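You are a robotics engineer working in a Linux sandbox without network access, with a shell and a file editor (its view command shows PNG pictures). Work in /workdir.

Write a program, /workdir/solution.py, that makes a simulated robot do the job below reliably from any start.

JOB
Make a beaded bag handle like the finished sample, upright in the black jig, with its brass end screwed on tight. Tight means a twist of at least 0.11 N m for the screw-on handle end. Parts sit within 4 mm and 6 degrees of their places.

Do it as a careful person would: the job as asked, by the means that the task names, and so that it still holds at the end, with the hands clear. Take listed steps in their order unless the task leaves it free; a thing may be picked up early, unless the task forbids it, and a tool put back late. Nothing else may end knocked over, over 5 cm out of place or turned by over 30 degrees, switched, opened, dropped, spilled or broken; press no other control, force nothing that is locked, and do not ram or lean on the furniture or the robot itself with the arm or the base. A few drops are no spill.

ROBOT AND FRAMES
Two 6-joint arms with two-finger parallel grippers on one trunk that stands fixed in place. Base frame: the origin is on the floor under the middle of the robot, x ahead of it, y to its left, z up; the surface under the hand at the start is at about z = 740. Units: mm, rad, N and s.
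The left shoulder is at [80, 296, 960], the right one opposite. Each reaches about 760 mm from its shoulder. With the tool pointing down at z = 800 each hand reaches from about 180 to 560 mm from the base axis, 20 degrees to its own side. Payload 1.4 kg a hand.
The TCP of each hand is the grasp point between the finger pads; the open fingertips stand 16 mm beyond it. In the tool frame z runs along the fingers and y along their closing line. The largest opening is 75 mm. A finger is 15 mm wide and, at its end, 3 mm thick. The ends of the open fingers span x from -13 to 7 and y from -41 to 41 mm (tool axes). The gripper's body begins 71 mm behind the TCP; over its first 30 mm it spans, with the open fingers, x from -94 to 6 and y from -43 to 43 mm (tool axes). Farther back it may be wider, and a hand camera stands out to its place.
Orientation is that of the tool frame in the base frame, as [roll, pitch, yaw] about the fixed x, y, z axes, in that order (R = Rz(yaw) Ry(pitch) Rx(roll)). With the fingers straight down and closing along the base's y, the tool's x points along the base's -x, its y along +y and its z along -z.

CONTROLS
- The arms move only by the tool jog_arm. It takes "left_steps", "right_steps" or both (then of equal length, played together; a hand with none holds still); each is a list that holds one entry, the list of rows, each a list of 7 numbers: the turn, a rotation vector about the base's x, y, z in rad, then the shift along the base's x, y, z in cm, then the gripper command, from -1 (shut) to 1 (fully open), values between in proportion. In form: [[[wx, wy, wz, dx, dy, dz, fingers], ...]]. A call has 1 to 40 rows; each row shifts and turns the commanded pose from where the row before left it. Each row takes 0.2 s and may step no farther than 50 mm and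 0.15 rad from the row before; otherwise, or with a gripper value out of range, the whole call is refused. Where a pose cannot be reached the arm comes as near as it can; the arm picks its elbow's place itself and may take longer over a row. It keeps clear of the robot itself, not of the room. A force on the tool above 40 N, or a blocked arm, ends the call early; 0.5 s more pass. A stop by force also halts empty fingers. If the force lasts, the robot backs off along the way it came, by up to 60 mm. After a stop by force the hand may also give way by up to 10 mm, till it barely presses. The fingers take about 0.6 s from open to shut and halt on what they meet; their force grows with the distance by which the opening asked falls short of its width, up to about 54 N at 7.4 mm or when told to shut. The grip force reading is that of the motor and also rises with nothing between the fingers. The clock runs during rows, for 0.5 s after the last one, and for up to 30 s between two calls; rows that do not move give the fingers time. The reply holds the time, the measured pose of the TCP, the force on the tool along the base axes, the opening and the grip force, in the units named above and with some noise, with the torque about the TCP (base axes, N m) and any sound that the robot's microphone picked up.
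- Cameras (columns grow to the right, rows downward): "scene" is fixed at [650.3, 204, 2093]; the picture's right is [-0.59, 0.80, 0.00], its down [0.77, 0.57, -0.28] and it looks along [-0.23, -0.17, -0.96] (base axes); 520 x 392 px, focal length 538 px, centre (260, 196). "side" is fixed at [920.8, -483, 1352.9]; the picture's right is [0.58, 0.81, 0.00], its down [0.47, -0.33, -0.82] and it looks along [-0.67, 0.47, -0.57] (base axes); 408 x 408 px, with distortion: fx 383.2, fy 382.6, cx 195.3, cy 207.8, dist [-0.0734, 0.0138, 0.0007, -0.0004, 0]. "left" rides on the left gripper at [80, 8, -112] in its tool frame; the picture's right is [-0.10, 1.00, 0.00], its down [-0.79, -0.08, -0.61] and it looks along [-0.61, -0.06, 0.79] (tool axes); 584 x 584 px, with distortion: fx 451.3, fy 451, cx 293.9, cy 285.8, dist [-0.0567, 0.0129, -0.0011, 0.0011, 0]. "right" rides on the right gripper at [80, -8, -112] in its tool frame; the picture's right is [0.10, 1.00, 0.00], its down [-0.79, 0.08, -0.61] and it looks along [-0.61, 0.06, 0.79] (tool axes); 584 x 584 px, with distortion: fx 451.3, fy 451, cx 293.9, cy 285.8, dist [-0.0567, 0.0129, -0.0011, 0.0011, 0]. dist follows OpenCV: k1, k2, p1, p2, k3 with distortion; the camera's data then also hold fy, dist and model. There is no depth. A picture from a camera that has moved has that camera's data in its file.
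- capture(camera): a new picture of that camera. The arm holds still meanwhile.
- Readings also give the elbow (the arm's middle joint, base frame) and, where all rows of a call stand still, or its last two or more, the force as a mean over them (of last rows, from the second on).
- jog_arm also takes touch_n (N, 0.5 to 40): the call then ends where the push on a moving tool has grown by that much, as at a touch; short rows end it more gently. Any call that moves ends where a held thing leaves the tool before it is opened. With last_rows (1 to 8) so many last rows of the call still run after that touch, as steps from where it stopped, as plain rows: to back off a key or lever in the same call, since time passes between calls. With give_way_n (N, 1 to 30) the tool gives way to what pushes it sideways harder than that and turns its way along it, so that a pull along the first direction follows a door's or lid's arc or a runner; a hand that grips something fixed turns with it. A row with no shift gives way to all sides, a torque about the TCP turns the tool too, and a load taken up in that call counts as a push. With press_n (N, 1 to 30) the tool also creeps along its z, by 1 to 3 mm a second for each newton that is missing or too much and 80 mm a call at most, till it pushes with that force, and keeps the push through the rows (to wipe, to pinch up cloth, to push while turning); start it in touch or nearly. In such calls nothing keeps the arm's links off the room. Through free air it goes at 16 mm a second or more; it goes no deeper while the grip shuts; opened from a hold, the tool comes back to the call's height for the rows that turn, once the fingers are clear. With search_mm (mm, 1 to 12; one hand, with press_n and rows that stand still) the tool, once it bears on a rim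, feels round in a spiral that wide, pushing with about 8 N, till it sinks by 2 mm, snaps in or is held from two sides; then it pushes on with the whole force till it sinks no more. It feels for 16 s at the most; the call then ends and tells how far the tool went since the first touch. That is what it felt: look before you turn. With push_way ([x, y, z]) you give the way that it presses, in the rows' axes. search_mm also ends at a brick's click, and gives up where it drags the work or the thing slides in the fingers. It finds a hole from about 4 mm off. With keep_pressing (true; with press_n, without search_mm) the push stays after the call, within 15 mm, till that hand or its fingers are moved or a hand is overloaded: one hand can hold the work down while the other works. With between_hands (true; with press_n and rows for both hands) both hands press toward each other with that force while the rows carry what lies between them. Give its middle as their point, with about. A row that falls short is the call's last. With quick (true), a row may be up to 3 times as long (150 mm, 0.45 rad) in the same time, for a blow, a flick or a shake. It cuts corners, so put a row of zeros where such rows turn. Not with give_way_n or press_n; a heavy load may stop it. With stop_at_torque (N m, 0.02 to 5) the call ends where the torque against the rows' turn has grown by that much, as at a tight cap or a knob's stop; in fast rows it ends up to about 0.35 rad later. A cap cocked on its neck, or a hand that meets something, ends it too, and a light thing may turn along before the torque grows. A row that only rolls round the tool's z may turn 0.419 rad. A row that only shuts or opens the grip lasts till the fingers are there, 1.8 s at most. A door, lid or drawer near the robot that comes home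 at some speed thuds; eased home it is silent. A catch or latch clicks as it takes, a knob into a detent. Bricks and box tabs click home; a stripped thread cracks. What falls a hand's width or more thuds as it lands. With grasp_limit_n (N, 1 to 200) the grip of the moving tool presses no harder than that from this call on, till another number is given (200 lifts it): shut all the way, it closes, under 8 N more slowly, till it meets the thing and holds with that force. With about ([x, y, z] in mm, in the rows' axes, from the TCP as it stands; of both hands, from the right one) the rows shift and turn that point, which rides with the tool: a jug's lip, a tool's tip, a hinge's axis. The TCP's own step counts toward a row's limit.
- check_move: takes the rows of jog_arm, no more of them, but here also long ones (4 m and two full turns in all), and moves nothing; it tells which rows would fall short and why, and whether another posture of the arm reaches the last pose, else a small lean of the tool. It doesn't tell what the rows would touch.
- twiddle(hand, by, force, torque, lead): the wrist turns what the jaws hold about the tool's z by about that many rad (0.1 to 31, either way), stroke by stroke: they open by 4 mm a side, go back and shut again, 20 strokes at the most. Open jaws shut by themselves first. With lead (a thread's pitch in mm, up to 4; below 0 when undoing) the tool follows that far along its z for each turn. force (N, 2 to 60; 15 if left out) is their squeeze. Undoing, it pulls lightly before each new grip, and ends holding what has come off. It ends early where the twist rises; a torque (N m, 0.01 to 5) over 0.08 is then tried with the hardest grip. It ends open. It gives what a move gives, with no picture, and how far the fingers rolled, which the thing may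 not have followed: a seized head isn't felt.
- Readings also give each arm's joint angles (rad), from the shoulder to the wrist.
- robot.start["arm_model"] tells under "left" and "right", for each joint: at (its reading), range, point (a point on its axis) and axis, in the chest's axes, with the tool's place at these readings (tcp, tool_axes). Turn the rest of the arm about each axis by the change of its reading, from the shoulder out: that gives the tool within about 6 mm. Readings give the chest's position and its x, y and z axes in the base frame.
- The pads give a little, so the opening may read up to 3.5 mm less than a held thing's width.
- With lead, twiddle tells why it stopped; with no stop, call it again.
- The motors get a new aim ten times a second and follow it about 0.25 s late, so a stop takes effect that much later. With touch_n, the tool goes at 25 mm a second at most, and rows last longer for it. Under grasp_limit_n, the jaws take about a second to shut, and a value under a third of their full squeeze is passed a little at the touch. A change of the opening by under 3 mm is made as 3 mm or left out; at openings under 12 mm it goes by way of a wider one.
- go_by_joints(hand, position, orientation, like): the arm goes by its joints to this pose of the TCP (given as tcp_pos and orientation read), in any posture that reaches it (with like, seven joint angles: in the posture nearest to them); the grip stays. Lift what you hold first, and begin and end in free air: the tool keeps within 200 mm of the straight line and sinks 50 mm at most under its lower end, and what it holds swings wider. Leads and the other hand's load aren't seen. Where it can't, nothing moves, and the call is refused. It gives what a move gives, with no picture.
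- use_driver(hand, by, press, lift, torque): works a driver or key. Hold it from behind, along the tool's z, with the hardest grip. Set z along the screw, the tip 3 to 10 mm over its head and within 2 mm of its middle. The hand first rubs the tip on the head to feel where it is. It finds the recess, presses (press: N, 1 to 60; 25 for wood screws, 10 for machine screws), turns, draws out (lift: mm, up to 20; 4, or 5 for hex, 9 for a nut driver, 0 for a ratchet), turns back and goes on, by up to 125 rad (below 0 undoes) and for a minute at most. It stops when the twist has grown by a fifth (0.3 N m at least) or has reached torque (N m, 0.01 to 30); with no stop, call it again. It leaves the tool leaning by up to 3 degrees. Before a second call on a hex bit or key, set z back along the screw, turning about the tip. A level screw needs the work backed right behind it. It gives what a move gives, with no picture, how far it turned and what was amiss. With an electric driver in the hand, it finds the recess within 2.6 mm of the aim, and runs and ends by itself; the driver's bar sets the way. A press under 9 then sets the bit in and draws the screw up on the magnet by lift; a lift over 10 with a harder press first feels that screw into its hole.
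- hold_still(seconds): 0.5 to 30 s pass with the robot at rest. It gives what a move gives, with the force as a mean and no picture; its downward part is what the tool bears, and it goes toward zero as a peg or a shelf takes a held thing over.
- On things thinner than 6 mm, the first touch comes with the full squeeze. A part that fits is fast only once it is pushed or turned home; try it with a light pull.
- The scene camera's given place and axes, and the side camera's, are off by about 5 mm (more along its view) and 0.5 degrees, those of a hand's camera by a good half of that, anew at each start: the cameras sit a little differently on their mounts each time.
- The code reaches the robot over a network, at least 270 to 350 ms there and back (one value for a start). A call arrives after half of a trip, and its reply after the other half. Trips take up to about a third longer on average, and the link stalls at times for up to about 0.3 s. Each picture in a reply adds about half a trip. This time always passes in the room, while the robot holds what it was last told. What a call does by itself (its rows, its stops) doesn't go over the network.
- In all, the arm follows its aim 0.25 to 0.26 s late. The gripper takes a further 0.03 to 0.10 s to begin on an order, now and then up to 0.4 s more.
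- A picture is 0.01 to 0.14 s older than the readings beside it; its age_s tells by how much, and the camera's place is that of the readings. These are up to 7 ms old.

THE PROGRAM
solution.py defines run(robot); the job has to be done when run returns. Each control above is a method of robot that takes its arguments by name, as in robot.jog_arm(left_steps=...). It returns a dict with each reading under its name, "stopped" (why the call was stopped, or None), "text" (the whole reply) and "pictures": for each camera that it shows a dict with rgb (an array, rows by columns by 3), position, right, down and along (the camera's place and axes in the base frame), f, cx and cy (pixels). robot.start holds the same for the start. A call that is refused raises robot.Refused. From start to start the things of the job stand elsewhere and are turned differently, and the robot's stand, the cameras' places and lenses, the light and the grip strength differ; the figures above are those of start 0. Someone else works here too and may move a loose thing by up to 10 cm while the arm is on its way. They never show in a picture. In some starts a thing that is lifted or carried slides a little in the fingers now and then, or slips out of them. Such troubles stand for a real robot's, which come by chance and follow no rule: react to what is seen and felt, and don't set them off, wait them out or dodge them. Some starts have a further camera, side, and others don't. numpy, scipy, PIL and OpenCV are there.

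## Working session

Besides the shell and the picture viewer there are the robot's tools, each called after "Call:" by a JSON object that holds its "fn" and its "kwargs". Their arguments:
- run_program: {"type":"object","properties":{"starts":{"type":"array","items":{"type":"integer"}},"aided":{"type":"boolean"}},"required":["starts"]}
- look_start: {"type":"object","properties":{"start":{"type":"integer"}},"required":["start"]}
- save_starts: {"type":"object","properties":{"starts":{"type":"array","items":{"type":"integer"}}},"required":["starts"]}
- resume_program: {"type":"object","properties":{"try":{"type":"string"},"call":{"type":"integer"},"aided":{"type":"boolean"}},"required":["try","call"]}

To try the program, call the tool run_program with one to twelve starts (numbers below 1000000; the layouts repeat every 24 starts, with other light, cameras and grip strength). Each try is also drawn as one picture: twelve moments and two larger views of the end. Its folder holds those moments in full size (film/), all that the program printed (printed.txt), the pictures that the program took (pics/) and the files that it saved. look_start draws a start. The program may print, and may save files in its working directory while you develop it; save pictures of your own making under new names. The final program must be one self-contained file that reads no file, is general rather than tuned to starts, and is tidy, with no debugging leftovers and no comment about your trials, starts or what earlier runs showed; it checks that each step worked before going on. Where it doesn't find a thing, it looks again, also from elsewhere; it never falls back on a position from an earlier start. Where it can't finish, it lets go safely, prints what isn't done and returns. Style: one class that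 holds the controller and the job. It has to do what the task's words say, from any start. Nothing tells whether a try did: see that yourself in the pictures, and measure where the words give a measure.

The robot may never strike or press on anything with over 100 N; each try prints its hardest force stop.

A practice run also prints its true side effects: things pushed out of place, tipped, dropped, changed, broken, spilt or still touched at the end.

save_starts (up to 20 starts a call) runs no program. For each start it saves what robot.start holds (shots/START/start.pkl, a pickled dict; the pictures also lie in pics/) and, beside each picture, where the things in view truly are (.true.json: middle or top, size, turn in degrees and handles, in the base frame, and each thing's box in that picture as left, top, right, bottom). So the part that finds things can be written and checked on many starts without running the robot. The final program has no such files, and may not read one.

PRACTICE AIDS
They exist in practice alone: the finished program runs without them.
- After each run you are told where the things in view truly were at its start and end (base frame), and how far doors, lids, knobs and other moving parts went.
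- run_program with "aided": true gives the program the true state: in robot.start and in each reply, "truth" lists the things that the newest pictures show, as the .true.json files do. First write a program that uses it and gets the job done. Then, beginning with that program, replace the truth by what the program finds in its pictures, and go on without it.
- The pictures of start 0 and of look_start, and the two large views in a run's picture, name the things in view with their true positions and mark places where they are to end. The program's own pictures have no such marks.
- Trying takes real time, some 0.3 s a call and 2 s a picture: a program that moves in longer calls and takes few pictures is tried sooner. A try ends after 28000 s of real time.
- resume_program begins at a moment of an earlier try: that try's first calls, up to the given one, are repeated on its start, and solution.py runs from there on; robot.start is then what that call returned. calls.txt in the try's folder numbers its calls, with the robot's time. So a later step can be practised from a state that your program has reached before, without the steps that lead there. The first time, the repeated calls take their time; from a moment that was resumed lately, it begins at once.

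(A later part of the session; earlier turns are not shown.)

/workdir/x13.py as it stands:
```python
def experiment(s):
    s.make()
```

Call:
{"fn": "run_program", "kwargs": {"starts": [25,26], "aided": true}}

```text
start 25: the program ran to its end; ended at 965 s after 458 calls; force stops 0; side effects: none; picture: runs/022_start25/film.png
truly, at the start (base frame, mm): handle rod middle [524.0, -187.0, 766.0], turned 163.0 degrees; small round bead middle [422.0, 230.0, 759.0], turned -99.0 degrees; drum bead middle [379.0, 348.0, 757.0], turned -99.0 degrees; round bead middle [473.0, 167.0, 760.0], turned -99.0 degrees; barrel bead middle [355.0, 185.0, 760.0], turned -99.0 degrees; large round bead middle [490.0, 275.0, 763.0], turned -99.0 degrees; barrel bead middle [439.0, 339.0, 760.0], turned -99.0 degrees; round bead middle [371.0, 293.0, 760.0], turned -99.0 degrees; drum bead middle [414.0, 176.0, 757.0], turned -99.0 degrees; small round bead middle [498.0, 330.0, 759.0], turned -99.0 degrees; screw-on handle end middle [623.0, -90.0, 759.0], turned -123.0 degrees; bicone bead middle [430.0, 284.0, 760.0], turned -99.0 degrees; disc bead middle [363.0, 239.0, 755.0], turned -99.0 degrees; rod rest middle [525.0, -180.0, 755.0], turned -107.0 degrees; bead board middle [426.0, 257.0, 748.0], turned -99.0 degrees
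truly, at the end (base frame, mm): handle rod middle [524.0, -187.0, 766.0], turned 163.0 degrees; small round bead middle [422.0, 230.0, 759.0], turned -99.0 degrees; drum bead middle [379.0, 348.0, 757.0], turned -99.0 degrees; round bead middle [473.0, 167.0, 760.0], turned -99.0 degrees; barrel bead middle [355.0, 185.0, 760.0], turned -99.0 degrees; large round bead middle [490.0, 275.0, 763.0], turned -99.0 degrees; barrel bead middle [439.0, 339.0, 760.0], turned -99.0 degrees; round bead middle [371.0, 293.0, 760.0], turned -99.0 degrees; drum bead middle [414.0, 176.0, 757.0], turned -99.0 degrees; small round bead middle [498.0, 330.0, 759.0], turned -99.0 degrees; screw-on handle end middle [623.0, -90.0, 759.0], turned -123.0 degrees; rod rest middle [525.0, -180.0, 755.0], turned -107.0 degrees; bicone bead middle [430.0, 284.0, 760.0], turned -99.0 degrees; bead board middle [426.0, 257.0, 748.0], turned -99.0 degrees; disc bead middle [363.0, 239.0, 755.0], turned -99.0 degrees; sample handle middle [810.0, -130.0, 874.0], turned -90.0 degrees
super().fetch(kind)
                                ~~~~~~~~~~~~~^^^^^^
  File "solution.py", line 950, in fetch
    name = self.find(kind)
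  File "solution.py", line 845, in find
    require(patch is not None, f"found no {kind} part")
    ~~~~~~~^^^^^^^^^^^^^^^^^^^^^^^^^^^^^^^^^^^^^^^^^^^^
  File "solution.py", line 400, in require
    raise Setback(trouble)
<run_path>.Setback: found no rod part

start 26: the program ran to its end; ended at 949 s after 455 calls; force stops 0; side effects: none; picture: runs/022_start26/film.png
truly, at the start (base frame, mm): handle rod middle [504.0, -323.0, 766.0], turned 172.0 degrees; small round bead middle [539.0, 170.0, 759.0], turned -82.0 degrees; drum bead middle [464.0, 270.0, 757.0], turned -82.0 degrees; round bead middle [606.0, 124.0, 760.0], turned -82.0 degrees; barrel bead middle [487.0, 107.0, 760.0], turned -82.0 degrees; large round bead middle [590.0, 233.0, 763.0], turned -82.0 degrees; barrel bead middle [523.0, 279.0, 760.0], turned -82.0 degrees; round bead middle [472.0, 216.0, 760.0], turned -82.0 degrees; drum bead middle [547.0, 115.0, 757.0], turned -82.0 degrees; small round bead middle [583.0, 287.0, 759.0], turned -82.0 degrees; screw-on handle end middle [534.0, -148.0, 759.0], turned -90.0 degrees; rod rest middle [504.0, -316.0, 755.0], turned -98.0 degrees; disc bead middle [479.0, 161.0, 755.0], turned -82.0 degrees; bicone bead middle [531.0, 224.0, 760.0], turned -82.0 degrees
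truly, at the end (base frame, mm): handle rod middle [504.0, -323.0, 766.0], turned 172.0 degrees; small round bead middle [539.0, 170.0, 759.0], turned -82.0 degrees; drum bead middle [464.0, 270.0, 757.0], turned -82.0 degrees; round bead middle [606.0, 124.0, 760.0], turned -82.0 degrees; barrel bead middle [487.0, 107.0, 760.0], turned -82.0 degrees; large round bead middle [590.0, 233.0, 763.0], turned -82.0 degrees; barrel bead middle [523.0, 279.0, 760.0], turned -82.0 degrees; round bead middle [472.0, 216.0, 760.0], turned -82.0 degrees; drum bead middle [547.0, 115.0, 757.0], turned -82.0 degrees; small round bead middle [583.0, 287.0, 759.0], turned -82.0 degrees; screw-on handle end middle [534.0, -148.0, 759.0], turned -90.0 degrees; bicone bead middle [531.0, 224.0, 760.0], turned -82.0 degrees; rod rest middle [504.0, -316.0, 755.0], turned -98.0 degrees; bead board middle [535.0, 197.0, 748.0], turned -82.0 degrees; disc bead middle [479.0, 161.0, 755.0], turned -82.0 degrees; sample handle middle [810.0, -130.0, 874.0], turned -90.0 degrees
super().fetch(kind)
                                ~~~~~~~~~~~~~^^^^^^
  File "solution.py", line 950, in fetch
    name = self.find(kind)
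  File "solution.py", line 845, in find
    require(patch is not None, f"found no {kind} part")
    ~~~~~~~^^^^^^^^^^^^^^^^^^^^^^^^^^^^^^^^^^^^^^^^^^^^
  File "solution.py", line 400, in require
    raise Setback(trouble)
<run_path>.Setback: found no rod part
```

```bash
cd /workdir && wc -l src/*.py dev.py stubs.py x13.py && ls runs | tail -5
```

```text
  354 src/a_geometry.py
   64 src/b_consts.py
  375 src/c_core.py
   79 src/d_find.py
  323 src/e_job.py
   64 dev.py
   26 stubs.py
    2 x13.py
 1287 total
020_start9
021_start9
022_start25
022_start26
off
```

```bash
cd /workdir && cat src/a_geometry.py src/b_consts.py
```

```text
"""Makes a beaded bag handle: rod into the jig, beads as on the sample, brass end screwed on.

The arms' readings are a few degrees and millimetres off, so one Kalman filter estimates
the arms' errors, the cameras' mounts and the parts' poses together, by fitting the parts'
outlines to the pictures. While one hand works, the other one watches from the side.
Units are mm, rad and N; `pitch` (below level) and `heading` of a tool are in degrees.
"""
from itertools import product
from types import SimpleNamespace

import cv2
import numpy as np
from scipy.spatial import ConvexHull
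from scipy.spatial.transform import Rotation

HANDS = ("left", "right")
SIDE = {"left": 1, "right": -1}
JOINTS = [0, 1, 3, 4, 5, 6]
UP = np.array([0.0, 0.0, 1.0])
DEG = np.pi / 180
OPEN = 75.0

TABLE_Z = 740.0
BOARD_Z = 750.0
JIG_HEIGHT = 36.0
SLOT_DEPTH = 24.0
ROD_LENGTH = 214.0
ROD_SHOULDER = 32.0
ROD_REST_Z = 766.0
END_HEIGHT = 39.0
END_COLLAR = 15.0


# ---------------------------------------------------------------- rotations and arms

def turn(vector):
    return cv2.Rodrigues(np.asarray(vector, float))[0]


def rotvec(matrix):
    return Rotation.from_matrix(matrix).as_rotvec()


def unit(vector):
    return vector / np.linalg.norm(vector, axis=-1, keepdims=True)


def level(heading):
    return np.array([np.cos(heading * DEG), np.sin(heading * DEG), 0.0])


def yawed(degrees):
    return turn(degrees * DEG * UP)


def heading_of(vector):
    return np.arctan2(vector[1], vector[0]) / DEG


def wrap(angle, period=360.0):
    return (angle + period / 2) % period - period / 2


def tool_axes(pitch, heading):
    """Axes of a tool that points along a heading, pitched down, with a level closing line."""
    z = np.cos(pitch * DEG) * level(heading) - np.sin(pitch * DEG) * UP
    y = level(heading + 90)
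    return np.stack([np.cross(y, z), y, z], 1)


def twist_about(point):
    """Maps (shift, turn about a point) to (shift at the origin, turn)."""
    matrix = np.eye(6)
    matrix[:3, 3:] = np.cross(point, np.eye(3)).T
    return matrix


def read_arm(model, chest):
    return SimpleNamespace(
        at=np.array(model["at"])[JOINTS],
        limits=np.array(model["range"])[JOINTS],
        points=np.array(model["point"])[JOINTS] + chest,
        axes=unit(np.array(model["axis"])[JOINTS]),
        tcp=np.array(model["tcp"]) + chest,
        tool=Rotation.from_matrix(np.array(model["tool_axes"]).T).as_matrix())


def forward(arm, q):
    """Tool position and axes, and a point and the axis of each joint."""
    rot, shift, points, axes = np.eye(3), np.zeros(3), [], []
    for point, axis, angle in zip(arm.points, arm.axes, q - arm.at):
        points.append(rot @ point + shift)
        axes.append(rot @ axis)
        rot = rot @ turn(axis * angle)
        shift = points[-1] - rot @ point
    return rot @ arm.tcp + shift, rot @ arm.tool, np.array(points), np.array(axes)


def inverse(arm, position, rot, q):
    """Joint angles for a tool pose, from a first guess, and how far they miss it."""
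    weight = np.array([1, 1, 1, 200, 200, 200.0])
    low, high = arm.limits[:, 0] - 0.1, arm.limits[:, 1] + 0.1
    low[2] = 0.3
    for _ in range(40):
        p, r, points, axes = forward(arm, q)
        miss = np.r_[position - p, rotvec(rot @ r.T)] * weight
        if np.linalg.norm(miss) < 0.02:
            break
        jac = np.vstack([np.cross(axes, p - points).T, axes.T]) * weight[:, None]
        step = np.linalg.solve(jac.T @ jac + 25 * np.eye(6), jac.T @ miss)
        q = np.clip(q + step * min(1.0, 0.4 / np.abs(step).max()), low, high)
    return q, np.linalg.norm(miss)


# ---------------------------------------------------------------- shapes, as convex pieces

def piece(points, marks=()):
    """The convex hull of points; marks are closed lines that show on its faces."""
    points = np.asarray(points, float)
    hull = ConvexHull(points)
    points = points[hull.vertices]
    centre = (points.min(0) + points.max(0)) / 2
    return SimpleNamespace(points=points, planes=np.unique(hull.equations.round(4), axis=0), centre=centre,
                           radius=np.linalg.norm(points - centre, axis=1).max(), marks=marks)


def circle(radius, z):
    return np.array([radius * level(angle) + z * UP for angle in np.linspace(0, 360, 32, endpoint=False)])


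def lathe(profile, at=(0, 0, 0), marks=()):
    return piece(np.concatenate([circle(*ring) for ring in profile]) + at, marks)


def box(xs, ys, zs):
    return piece([[x, y, z] for x in xs for y in ys for z in zs])


def rounded_plate(half_x, half_y, height, radius):
    arc = np.linspace(0, np.pi / 2, 4)
    return piece([[sx * (half_x - radius + radius * np.cos(a) * np.cos(b)),
                   sy * (half_y - radius + radius * np.cos(a) * np.sin(b)),
                   height / 2 + sz * (height / 2 - radius + radius * np.sin(a))]
                  for sx in (1, -1) for sy in (1, -1) for sz in (1, -1) for a in arc for b in arc])


def tab(root, tip):
    """The flat lug of a brass end: thin along x, with round corners at its tip."""
    way = np.sign(tip - root)
    side = [(12, root)] + [(6 + 6 * np.cos(a), tip - way * 6 * (1 - np.sin(a))) for a in np.linspace(0, np.pi / 2, 6)]
    return piece([[x, s * y, z] for x in (-2, 2) for s in (1, -1) for y, z in side])


def bead(radius, end_radius, height, chamfer=None):
    if chamfer:
        side = [(end_radius, -height / 2), (radius, chamfer - height / 2), (radius, height / 2 - chamfer),
                (end_radius, height / 2)]
    else:
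        side = [(np.sqrt(radius ** 2 - (radius ** 2 - end_radius ** 2) * t * t), t * height / 2)
                for t in np.linspace(-1, 1, 11)]
    marks = [circle(r, z) for r in (3.6, end_radius) for z in (-height / 2, height / 2)]
    return SimpleNamespace(radius=radius, height=height, shape=[lathe(side, marks=marks)])


BEADS = {
    "brown": bead(10.5, 5.4, 18.0),
    "teal": bead(12.0, 10.5, 15.0, chamfer=1.5),
    "white": bead(12.0, 6.6, 20.0),
    "pink": bead(11.0, 8.1, 20.0),
    "orange": bead(15.0, 8.3, 25.0),
    "yellow": bead(14.0, 12.2, 10.0, chamfer=2.0),
    "blue": bead(13.0, 6.9, 20.0, chamfer=9.3),
}
JIG = ([rounded_plate(40, 60, 10.2, 3), box((-22, 22), (-32, 32), (10.2, JIG_HEIGHT))]
       + [lathe([(4, 10.2), (4, 11.2)], (x, y, 0)) for x in (-30.1, 30.1) for y in (-50.1, 50.1)])
ROD = [tab(SLOT_DEPTH, 0), lathe([(8, 24), (9, 25), (9, ROD_SHOULDER - 1), (8, ROD_SHOULDER)]),
       lathe([(2.5, ROD_SHOULDER), (2.5, ROD_LENGTH - 1), (1.6, ROD_LENGTH)])]
REST = [box((17, 26), (-25, 25), (34.5, 194.5))] + [box((-4, 17), (-20, 20), (z - 5, z + 5)) for z in (54.5, 174.5)]
END = [lathe([(8, 0), (9, 1), (9, END_COLLAR - 1), (8, END_COLLAR)]), tab(END_COLLAR, END_HEIGHT)]

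SHAPES = {"jig": JIG, "rod": ROD, "end": END, **{kind: BEADS[kind].shape for kind in BEADS}}

# Corners of one finger in the tool frame, with y counted outward from its pad.
FINGER = np.array([[4.74, 0, 16], [-5.61, 0, 16], [5.34, 2.63, 16.25], [-6, 3, 16],
                   [7.49, 0, -8], [5.49, 7.41, -11.15], [-18.32, 0, 2.13], [-27, 6, -8],
                   [15.22, 0.37, -48.06], [5.74, 23.58, -50.49], [-54.67, 2.42, -38.85], [-60.93, 23.49, -48.51]])
FINGER_ROOT = np.array([[x, y, z] for x in (-95, 17) for y in (0, 27) for z in (-48, -71)])
WHOLE_FINGER = (FINGER[:8], FINGER[4:], FINGER_ROOT)
HAND_BODY = [box((-94, 10), (-66, 66), (-57, -101)), lathe([(33, -101), (33, -240)], (-44, 0, 0))]
HAND_CAMERA = box((-10, 98), (-22, 22), (-104, -136))


def fingers(width, parts=(FINGER[:8], FINGER[4:])):
    return [piece((part + [0, width / 2, 0]) * [1, side, 1]) for side in (1, -1) for part in parts]


def placed(parts, position, rot):
    """Pieces carried from their own frame into the room."""
    return [SimpleNamespace(points=part.points @ rot.T + position, centre=rot @ part.centre + position, radius=part.radius,
                            planes=np.c_[part.planes[:, :3] @ rot.T, part.planes[:, 3] - part.planes[:, :3] @ (position @ rot)])
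            for part in parts]


def apart(a, b, margin):
    """Whether a face of one piece keeps the other one off by the margin."""
    if np.linalg.norm(a.centre - b.centre) > a.radius + b.radius + margin:
        return True
    return any(((two.points @ one.planes[:, :3].T).min(0) + one.planes[:, 3]).max() > margin for one, two in ((a, b), (b, a)))


def crossed(part, eye, points, margin):
    """Which lines of sight, from the eye to the points, pass through a piece grown by a margin."""
    rays = points - eye
    near = np.clip((rays @ (part.centre - eye)) / (rays * rays).sum(1), 0, 1)
    close = np.linalg.norm(eye + rays * near[:, None] - part.centre, axis=1) < part.radius + 2 * margin
    if close.any():
        gap = part.planes[:, :3] @ eye + part.planes[:, 3] - margin
        rate = rays[close] @ part.planes[:, :3].T
        meet = -gap / np.where(np.abs(rate) < 1e-9, 1e-9, rate)
        enter = np.where(rate < 0, meet, 0).max(1)
        leave = np.where(rate < 0, 1, meet).min(1)
        close[close] = np.maximum(enter, 0) < np.minimum(leave, 1)
    return close


# ---------------------------------------------------------------- pictures

def make_view(name, picture):
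    rgb = picture["rgb"]
    axes = np.array([picture["right"], picture["down"], picture["along"]], float).T
    position, rot = np.array(picture["position"], float), Rotation.from_matrix(axes).as_matrix()
    return SimpleNamespace(
        name=name, rgb=rgb, size=np.array(rgb.shape[1::-1]), position=position, rot=rot, given=(position, rot),
        f=picture["f"], dist=np.array(picture.get("dist", [0] * 5), float),
        matrix=np.array([[picture["f"], 0, picture["cx"] - 0.5],
                         [0, picture.get("fy", picture["f"]), picture["cy"] - 0.5], [0, 0, 1]]),
        light=cv2.GaussianBlur((rgb.astype(np.float32) / 255) ** 2.2, (0, 0), 0.7), edges=None)


def shade(light):
    """Light on a scale where an edge shows as well in shadow as in the sun."""
    return (light + 1e-4) ** 0.23


def depth(view, points):
    return (points - view.position) @ view.rot[:, 2]


def project(view, points):
    local = (np.asarray(points, float) - view.position) @ view.rot
    z = np.maximum(local[..., 2], 1.0)
    x, y = local[..., 0] / z, local[..., 1] / z
    k1, k2, p1, p2, _ = view.dist
    r2 = np.minimum(x * x + y * y, 2.0)
    radial = 1 + k1 * r2 + k2 * r2 * r2
    x, y = x * radial + 2 * p1 * x * y + p2 * (r2 + 2 * x * x), y * radial + p1 * (r2 + 2 * y * y) + 2 * p2 * x * y
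    return np.stack([x, y], -1) * view.matrix.diagonal()[:2] + view.matrix[:2, 2]


def rays(view, pixels):
    flat = cv2.undistortPoints(np.asarray(pixels, float).reshape(-1, 1, 2), view.matrix, view.dist).reshape(-1, 2)
    return unit(np.c_[flat, np.ones(len(flat))] @ view.rot.T)


def in_frame(view, pixels, border=2):
    return ((pixels > border) & (pixels < view.size - 1 - border)).all(-1)


def sample(image, pixels):
    pixels = np.asarray(pixels, np.float32)
    return cv2.remap(image, pixels[..., 0], pixels[..., 1], cv2.INTER_LINEAR, borderMode=cv2.BORDER_REPLICATE)


def breadth(view, points):
    """The least width, in pixels, of what these points span."""
    return min(cv2.minAreaRect(project(view, points).astype(np.float32))[1])


def outline(view, corners):
    """Points along the outline of a convex piece, with their outward normals across the line of sight."""
    local = (corners - view.position) @ view.rot
    z = np.maximum(local[:, 2], 5.0)
    flat = local[:, :2] / z[:, None] * view.f
    ring = cv2.convexHull(flat.astype(np.float32), returnPoints=False).ravel()
    ring = np.r_[ring, ring[0]]
    run = np.r_[0, np.cumsum(np.linalg.norm(np.diff(flat[ring], axis=0), axis=1))]
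    spacing = np.clip(run[-1] / 60, 1.5, 3.0)
    stops = np.arange(spacing / 2, min(run[-1], 6000), spacing)
    side = np.searchsorted(run, stops) - 1
    a, b = ring[side], ring[side + 1]
    share = (stops - run[side]) / (run[side + 1] - run[side])
    share = share * z[a] / (share * z[a] + (1 - share) * z[b])
    points = corners[a] + (corners[b] - corners[a]) * share[:, None]
    return points, unit(np.cross(corners[b] - corners[a], points - view.position))


def find_edges(view, points, normals, window):
    """Offset (px) and strength of the best edge along each normal."""
    steps = np.arange(-window - 1, window + 1.01, 0.5)
    reach = steps * (depth(view, points) / view.f)[:, None]
    light = sample(view.light, project(view, points[:, None] + normals[:, None] * reach[..., None]))
    slope, strength = (np.linalg.norm(values[:, 2:] - values[:, :-2], axis=2) for values in (light, shade(light)))
    steps = steps[1:-1]
    strength = strength[:, 1:-1] * ((slope[:, 1:-1] >= slope[:, :-2]) & (slope[:, 1:-1] > slope[:, 2:]))
    liking = np.sqrt(strength) * np.exp(-0.5 * (steps[1:-1] / (0.7 * window)) ** 2)
    rows, best = np.arange(len(points)), 1 + liking.argmax(1)
    before, top, after = slope[rows, best - 1], slope[rows, best], slope[rows, best + 1]
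    fine = np.clip(0.5 * (before - after) / np.minimum(before - 2 * top + after, -1e-9), -1, 1)
    return steps[best] + 0.5 * fine, strength[rows, best - 1]


def edge_maps(view):
    """Edge strength, from 0 to 1, across each of six directions."""
    if view.edges is None:
        image = shade(view.light)
        gx, gy = cv2.Sobel(image, -1, 1, 0) / 8, cv2.Sobel(image, -1, 0, 1) / 8
        stretch, shear = (gx * gx - gy * gy).sum(2), (2 * gx * gy).sum(2)
        size = np.hypot(stretch, shear) + 1e-9
        strength = np.sqrt(size) / (np.sqrt(size) + 0.025)
        view.edges = [(strength * np.maximum((np.cos(a) * stretch + np.sin(a) * shear) / size, 0) ** 2).astype("f")
                      for a in np.arange(6) * np.pi / 3]
    return view.edges


def search_outline(view, points, normals, spread, middle):
    """Lays an outline on the most edges by ever finer random search among twists of this covariance and middle.

    Returns the best twist, less the middle."""
    chosen = np.unique(np.linspace(0, len(points) - 1, 120).astype(int))
    points, normals = points[chosen], normals[chosen]
    pixels = project(view, points)
    across = project(view, points + 0.3 * normals) - pixels
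    bins = np.round(np.arctan2(across[:, 1], across[:, 0]) * 6 / np.pi).astype(int) % 6
    values, vectors = np.linalg.eigh(spread)
    root = vectors * np.sqrt(np.maximum(values, 0))
    flow = np.stack([(project(view, points + 0.1 * (mode[:3] + np.cross(mode[3:], points))) - pixels) / 0.1
                     for mode in root.T]).reshape(6, -1)
    pixels = project(view, points + middle[:3] + np.cross(middle[3:], points))
    stiffness = flow @ flow.T / len(points)
    random = np.random.default_rng(0)
    blur = np.clip(np.sqrt(stiffness.trace()) / 5, 1, 7)
    trials = 1.3 * random.normal(size=(5000 if blur > 1 else 1000, 6))
    for blur in [*np.geomspace(blur, 1, 1 + int(blur ** 0.7)), 0.7]:
        disc = cv2.getStructuringElement(cv2.MORPH_ELLIPSE, (2 * int(blur / 1.5) + 1,) * 2)
        places = (pixels + (trials @ flow).reshape(len(trials), -1, 2)).astype("f")
        score = -0.004 * (trials ** 2).sum(1)
        for k in np.unique(bins):
            wide = cv2.GaussianBlur(cv2.dilate(edge_maps(view)[k], disc), (0, 0), 0.6 * blur)
            score += sample(wide, places[:, bins == k]).sum(1) / len(points)
        best = trials[np.argsort(-score)[:25]]
        jitter = np.linalg.cholesky(np.linalg.inv(4 * np.eye(6) + stiffness / (0.6 * blur) ** 2))
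        trials = np.r_[best, np.repeat(best, 60, 0) + random.normal(size=(1500, 6)) @ jitter.T]
    return root @ best[0]


# ---------------------------------------------------------------- settings

STILL = (np.zeros(3), np.zeros(3))
WORK_SPOT = np.array([550.0, 0.0, 760.0])
BACKLASH = 0.11 * DEG
# How an arm differs from its readings: the usual value of each error, and its spread.
ARM_ERRORS = {
    "offset": (np.array([0, 0.8, -0.5, 1.0, 0, 0]) * DEG, np.array([0.9, 0.9, 0.9, 3.0, 2.5, 3.0]) * DEG),
    "sag": (np.array([0, 0.3, 0, 1.8, 2.2, 0]) * DEG, np.array([0.01, 0.3, 0.3, 0.8, 0.8, 0.01]) * DEG),
    "base": (np.array([6, 0, 7.5, 0, -DEG, 0]), np.array([10, 5, 4, 0.3 * DEG, 0.4 * DEG, 0.01 * DEG])),
    "tool": (np.array([0.9, 0, -1.1]), np.full(3, 0.8)),
    "slack": (np.zeros(9), np.array([0.08 * DEG] * 3 + [0.16 * DEG] * 3 + [0.4] * 3)),
}
# By how much friction keeps each joint behind its command; at the shoulder it grows with the load.
LAG = np.array([0.11, 0.265, 0.15, 0.15, 0.14, 0.16]) * DEG
STRAIGHT_ELBOW = 0.42
FREE_Z = TABLE_Z + 44
TIGHT = 0.2
EDGE = 0.016
SWELL = 0.8
MIN_POINTS = 12

# How to hold each part: its point `hold` comes to the point `pad` of the tool, whose axes in the part's frame
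# are tool_axes(pitch, lean). `twins` are the turns that leave the part as it is.
HALF_TURNS = [yawed(0), yawed(180)]
GRIPS = {
    "rod": SimpleNamespace(hold=76 * UP, pad=8 * UP, force=200, twins=HALF_TURNS,
                           pitches=(20, 15, 10, 5), leans=range(-40, 41, 5)),
    "end": SimpleNamespace(hold=27 * UP, pad=9 * UP, force=40, twins=HALF_TURNS,
                           pitches=(46, 43, 40, 37, 34, 20, 10), leans=(0, 90)),
    **dict.fromkeys(BEADS, SimpleNamespace(
        hold=0 * UP, pad=np.array([1.0, 0.0, 10.5]), force=30, pitches=(49, 47, 45, 35, 25, 15, 5), leans=(0,),
        twins=[turn([flip, 0, 0]) @ yawed(angle) for flip in (0, np.pi) for angle in range(0, 360, 10)])),
}
# The patches of the table that the cameras search in turn.
PATCHES = [np.array([x, y, TABLE_Z]) for x in (370, 530, 690) for y in (-360, -180, 0, 180, 360)]


class Setback(Exception):
    """A step did not work and has to be tried anew."""


def require(condition, trouble):
    if not condition:
        raise Setback(trouble)


def other(hand):
    return HANDS[hand == "left"]


def kind_of(name):
    return name.split()[0]


def eased(full_steps):
    """Shares of a way, from 0 to 1, with a gentle start and end and no step above 1 / full_steps."""
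    count = int(np.ceil(full_steps))
    if count <= 1:
        return np.array([0.0, 1.0])
    speeds = np.r_[0.25, 0.65, np.ones(count - 1), 0.65, 0.25]
    return np.r_[0, np.cumsum(speeds)] / speeds.sum()
```

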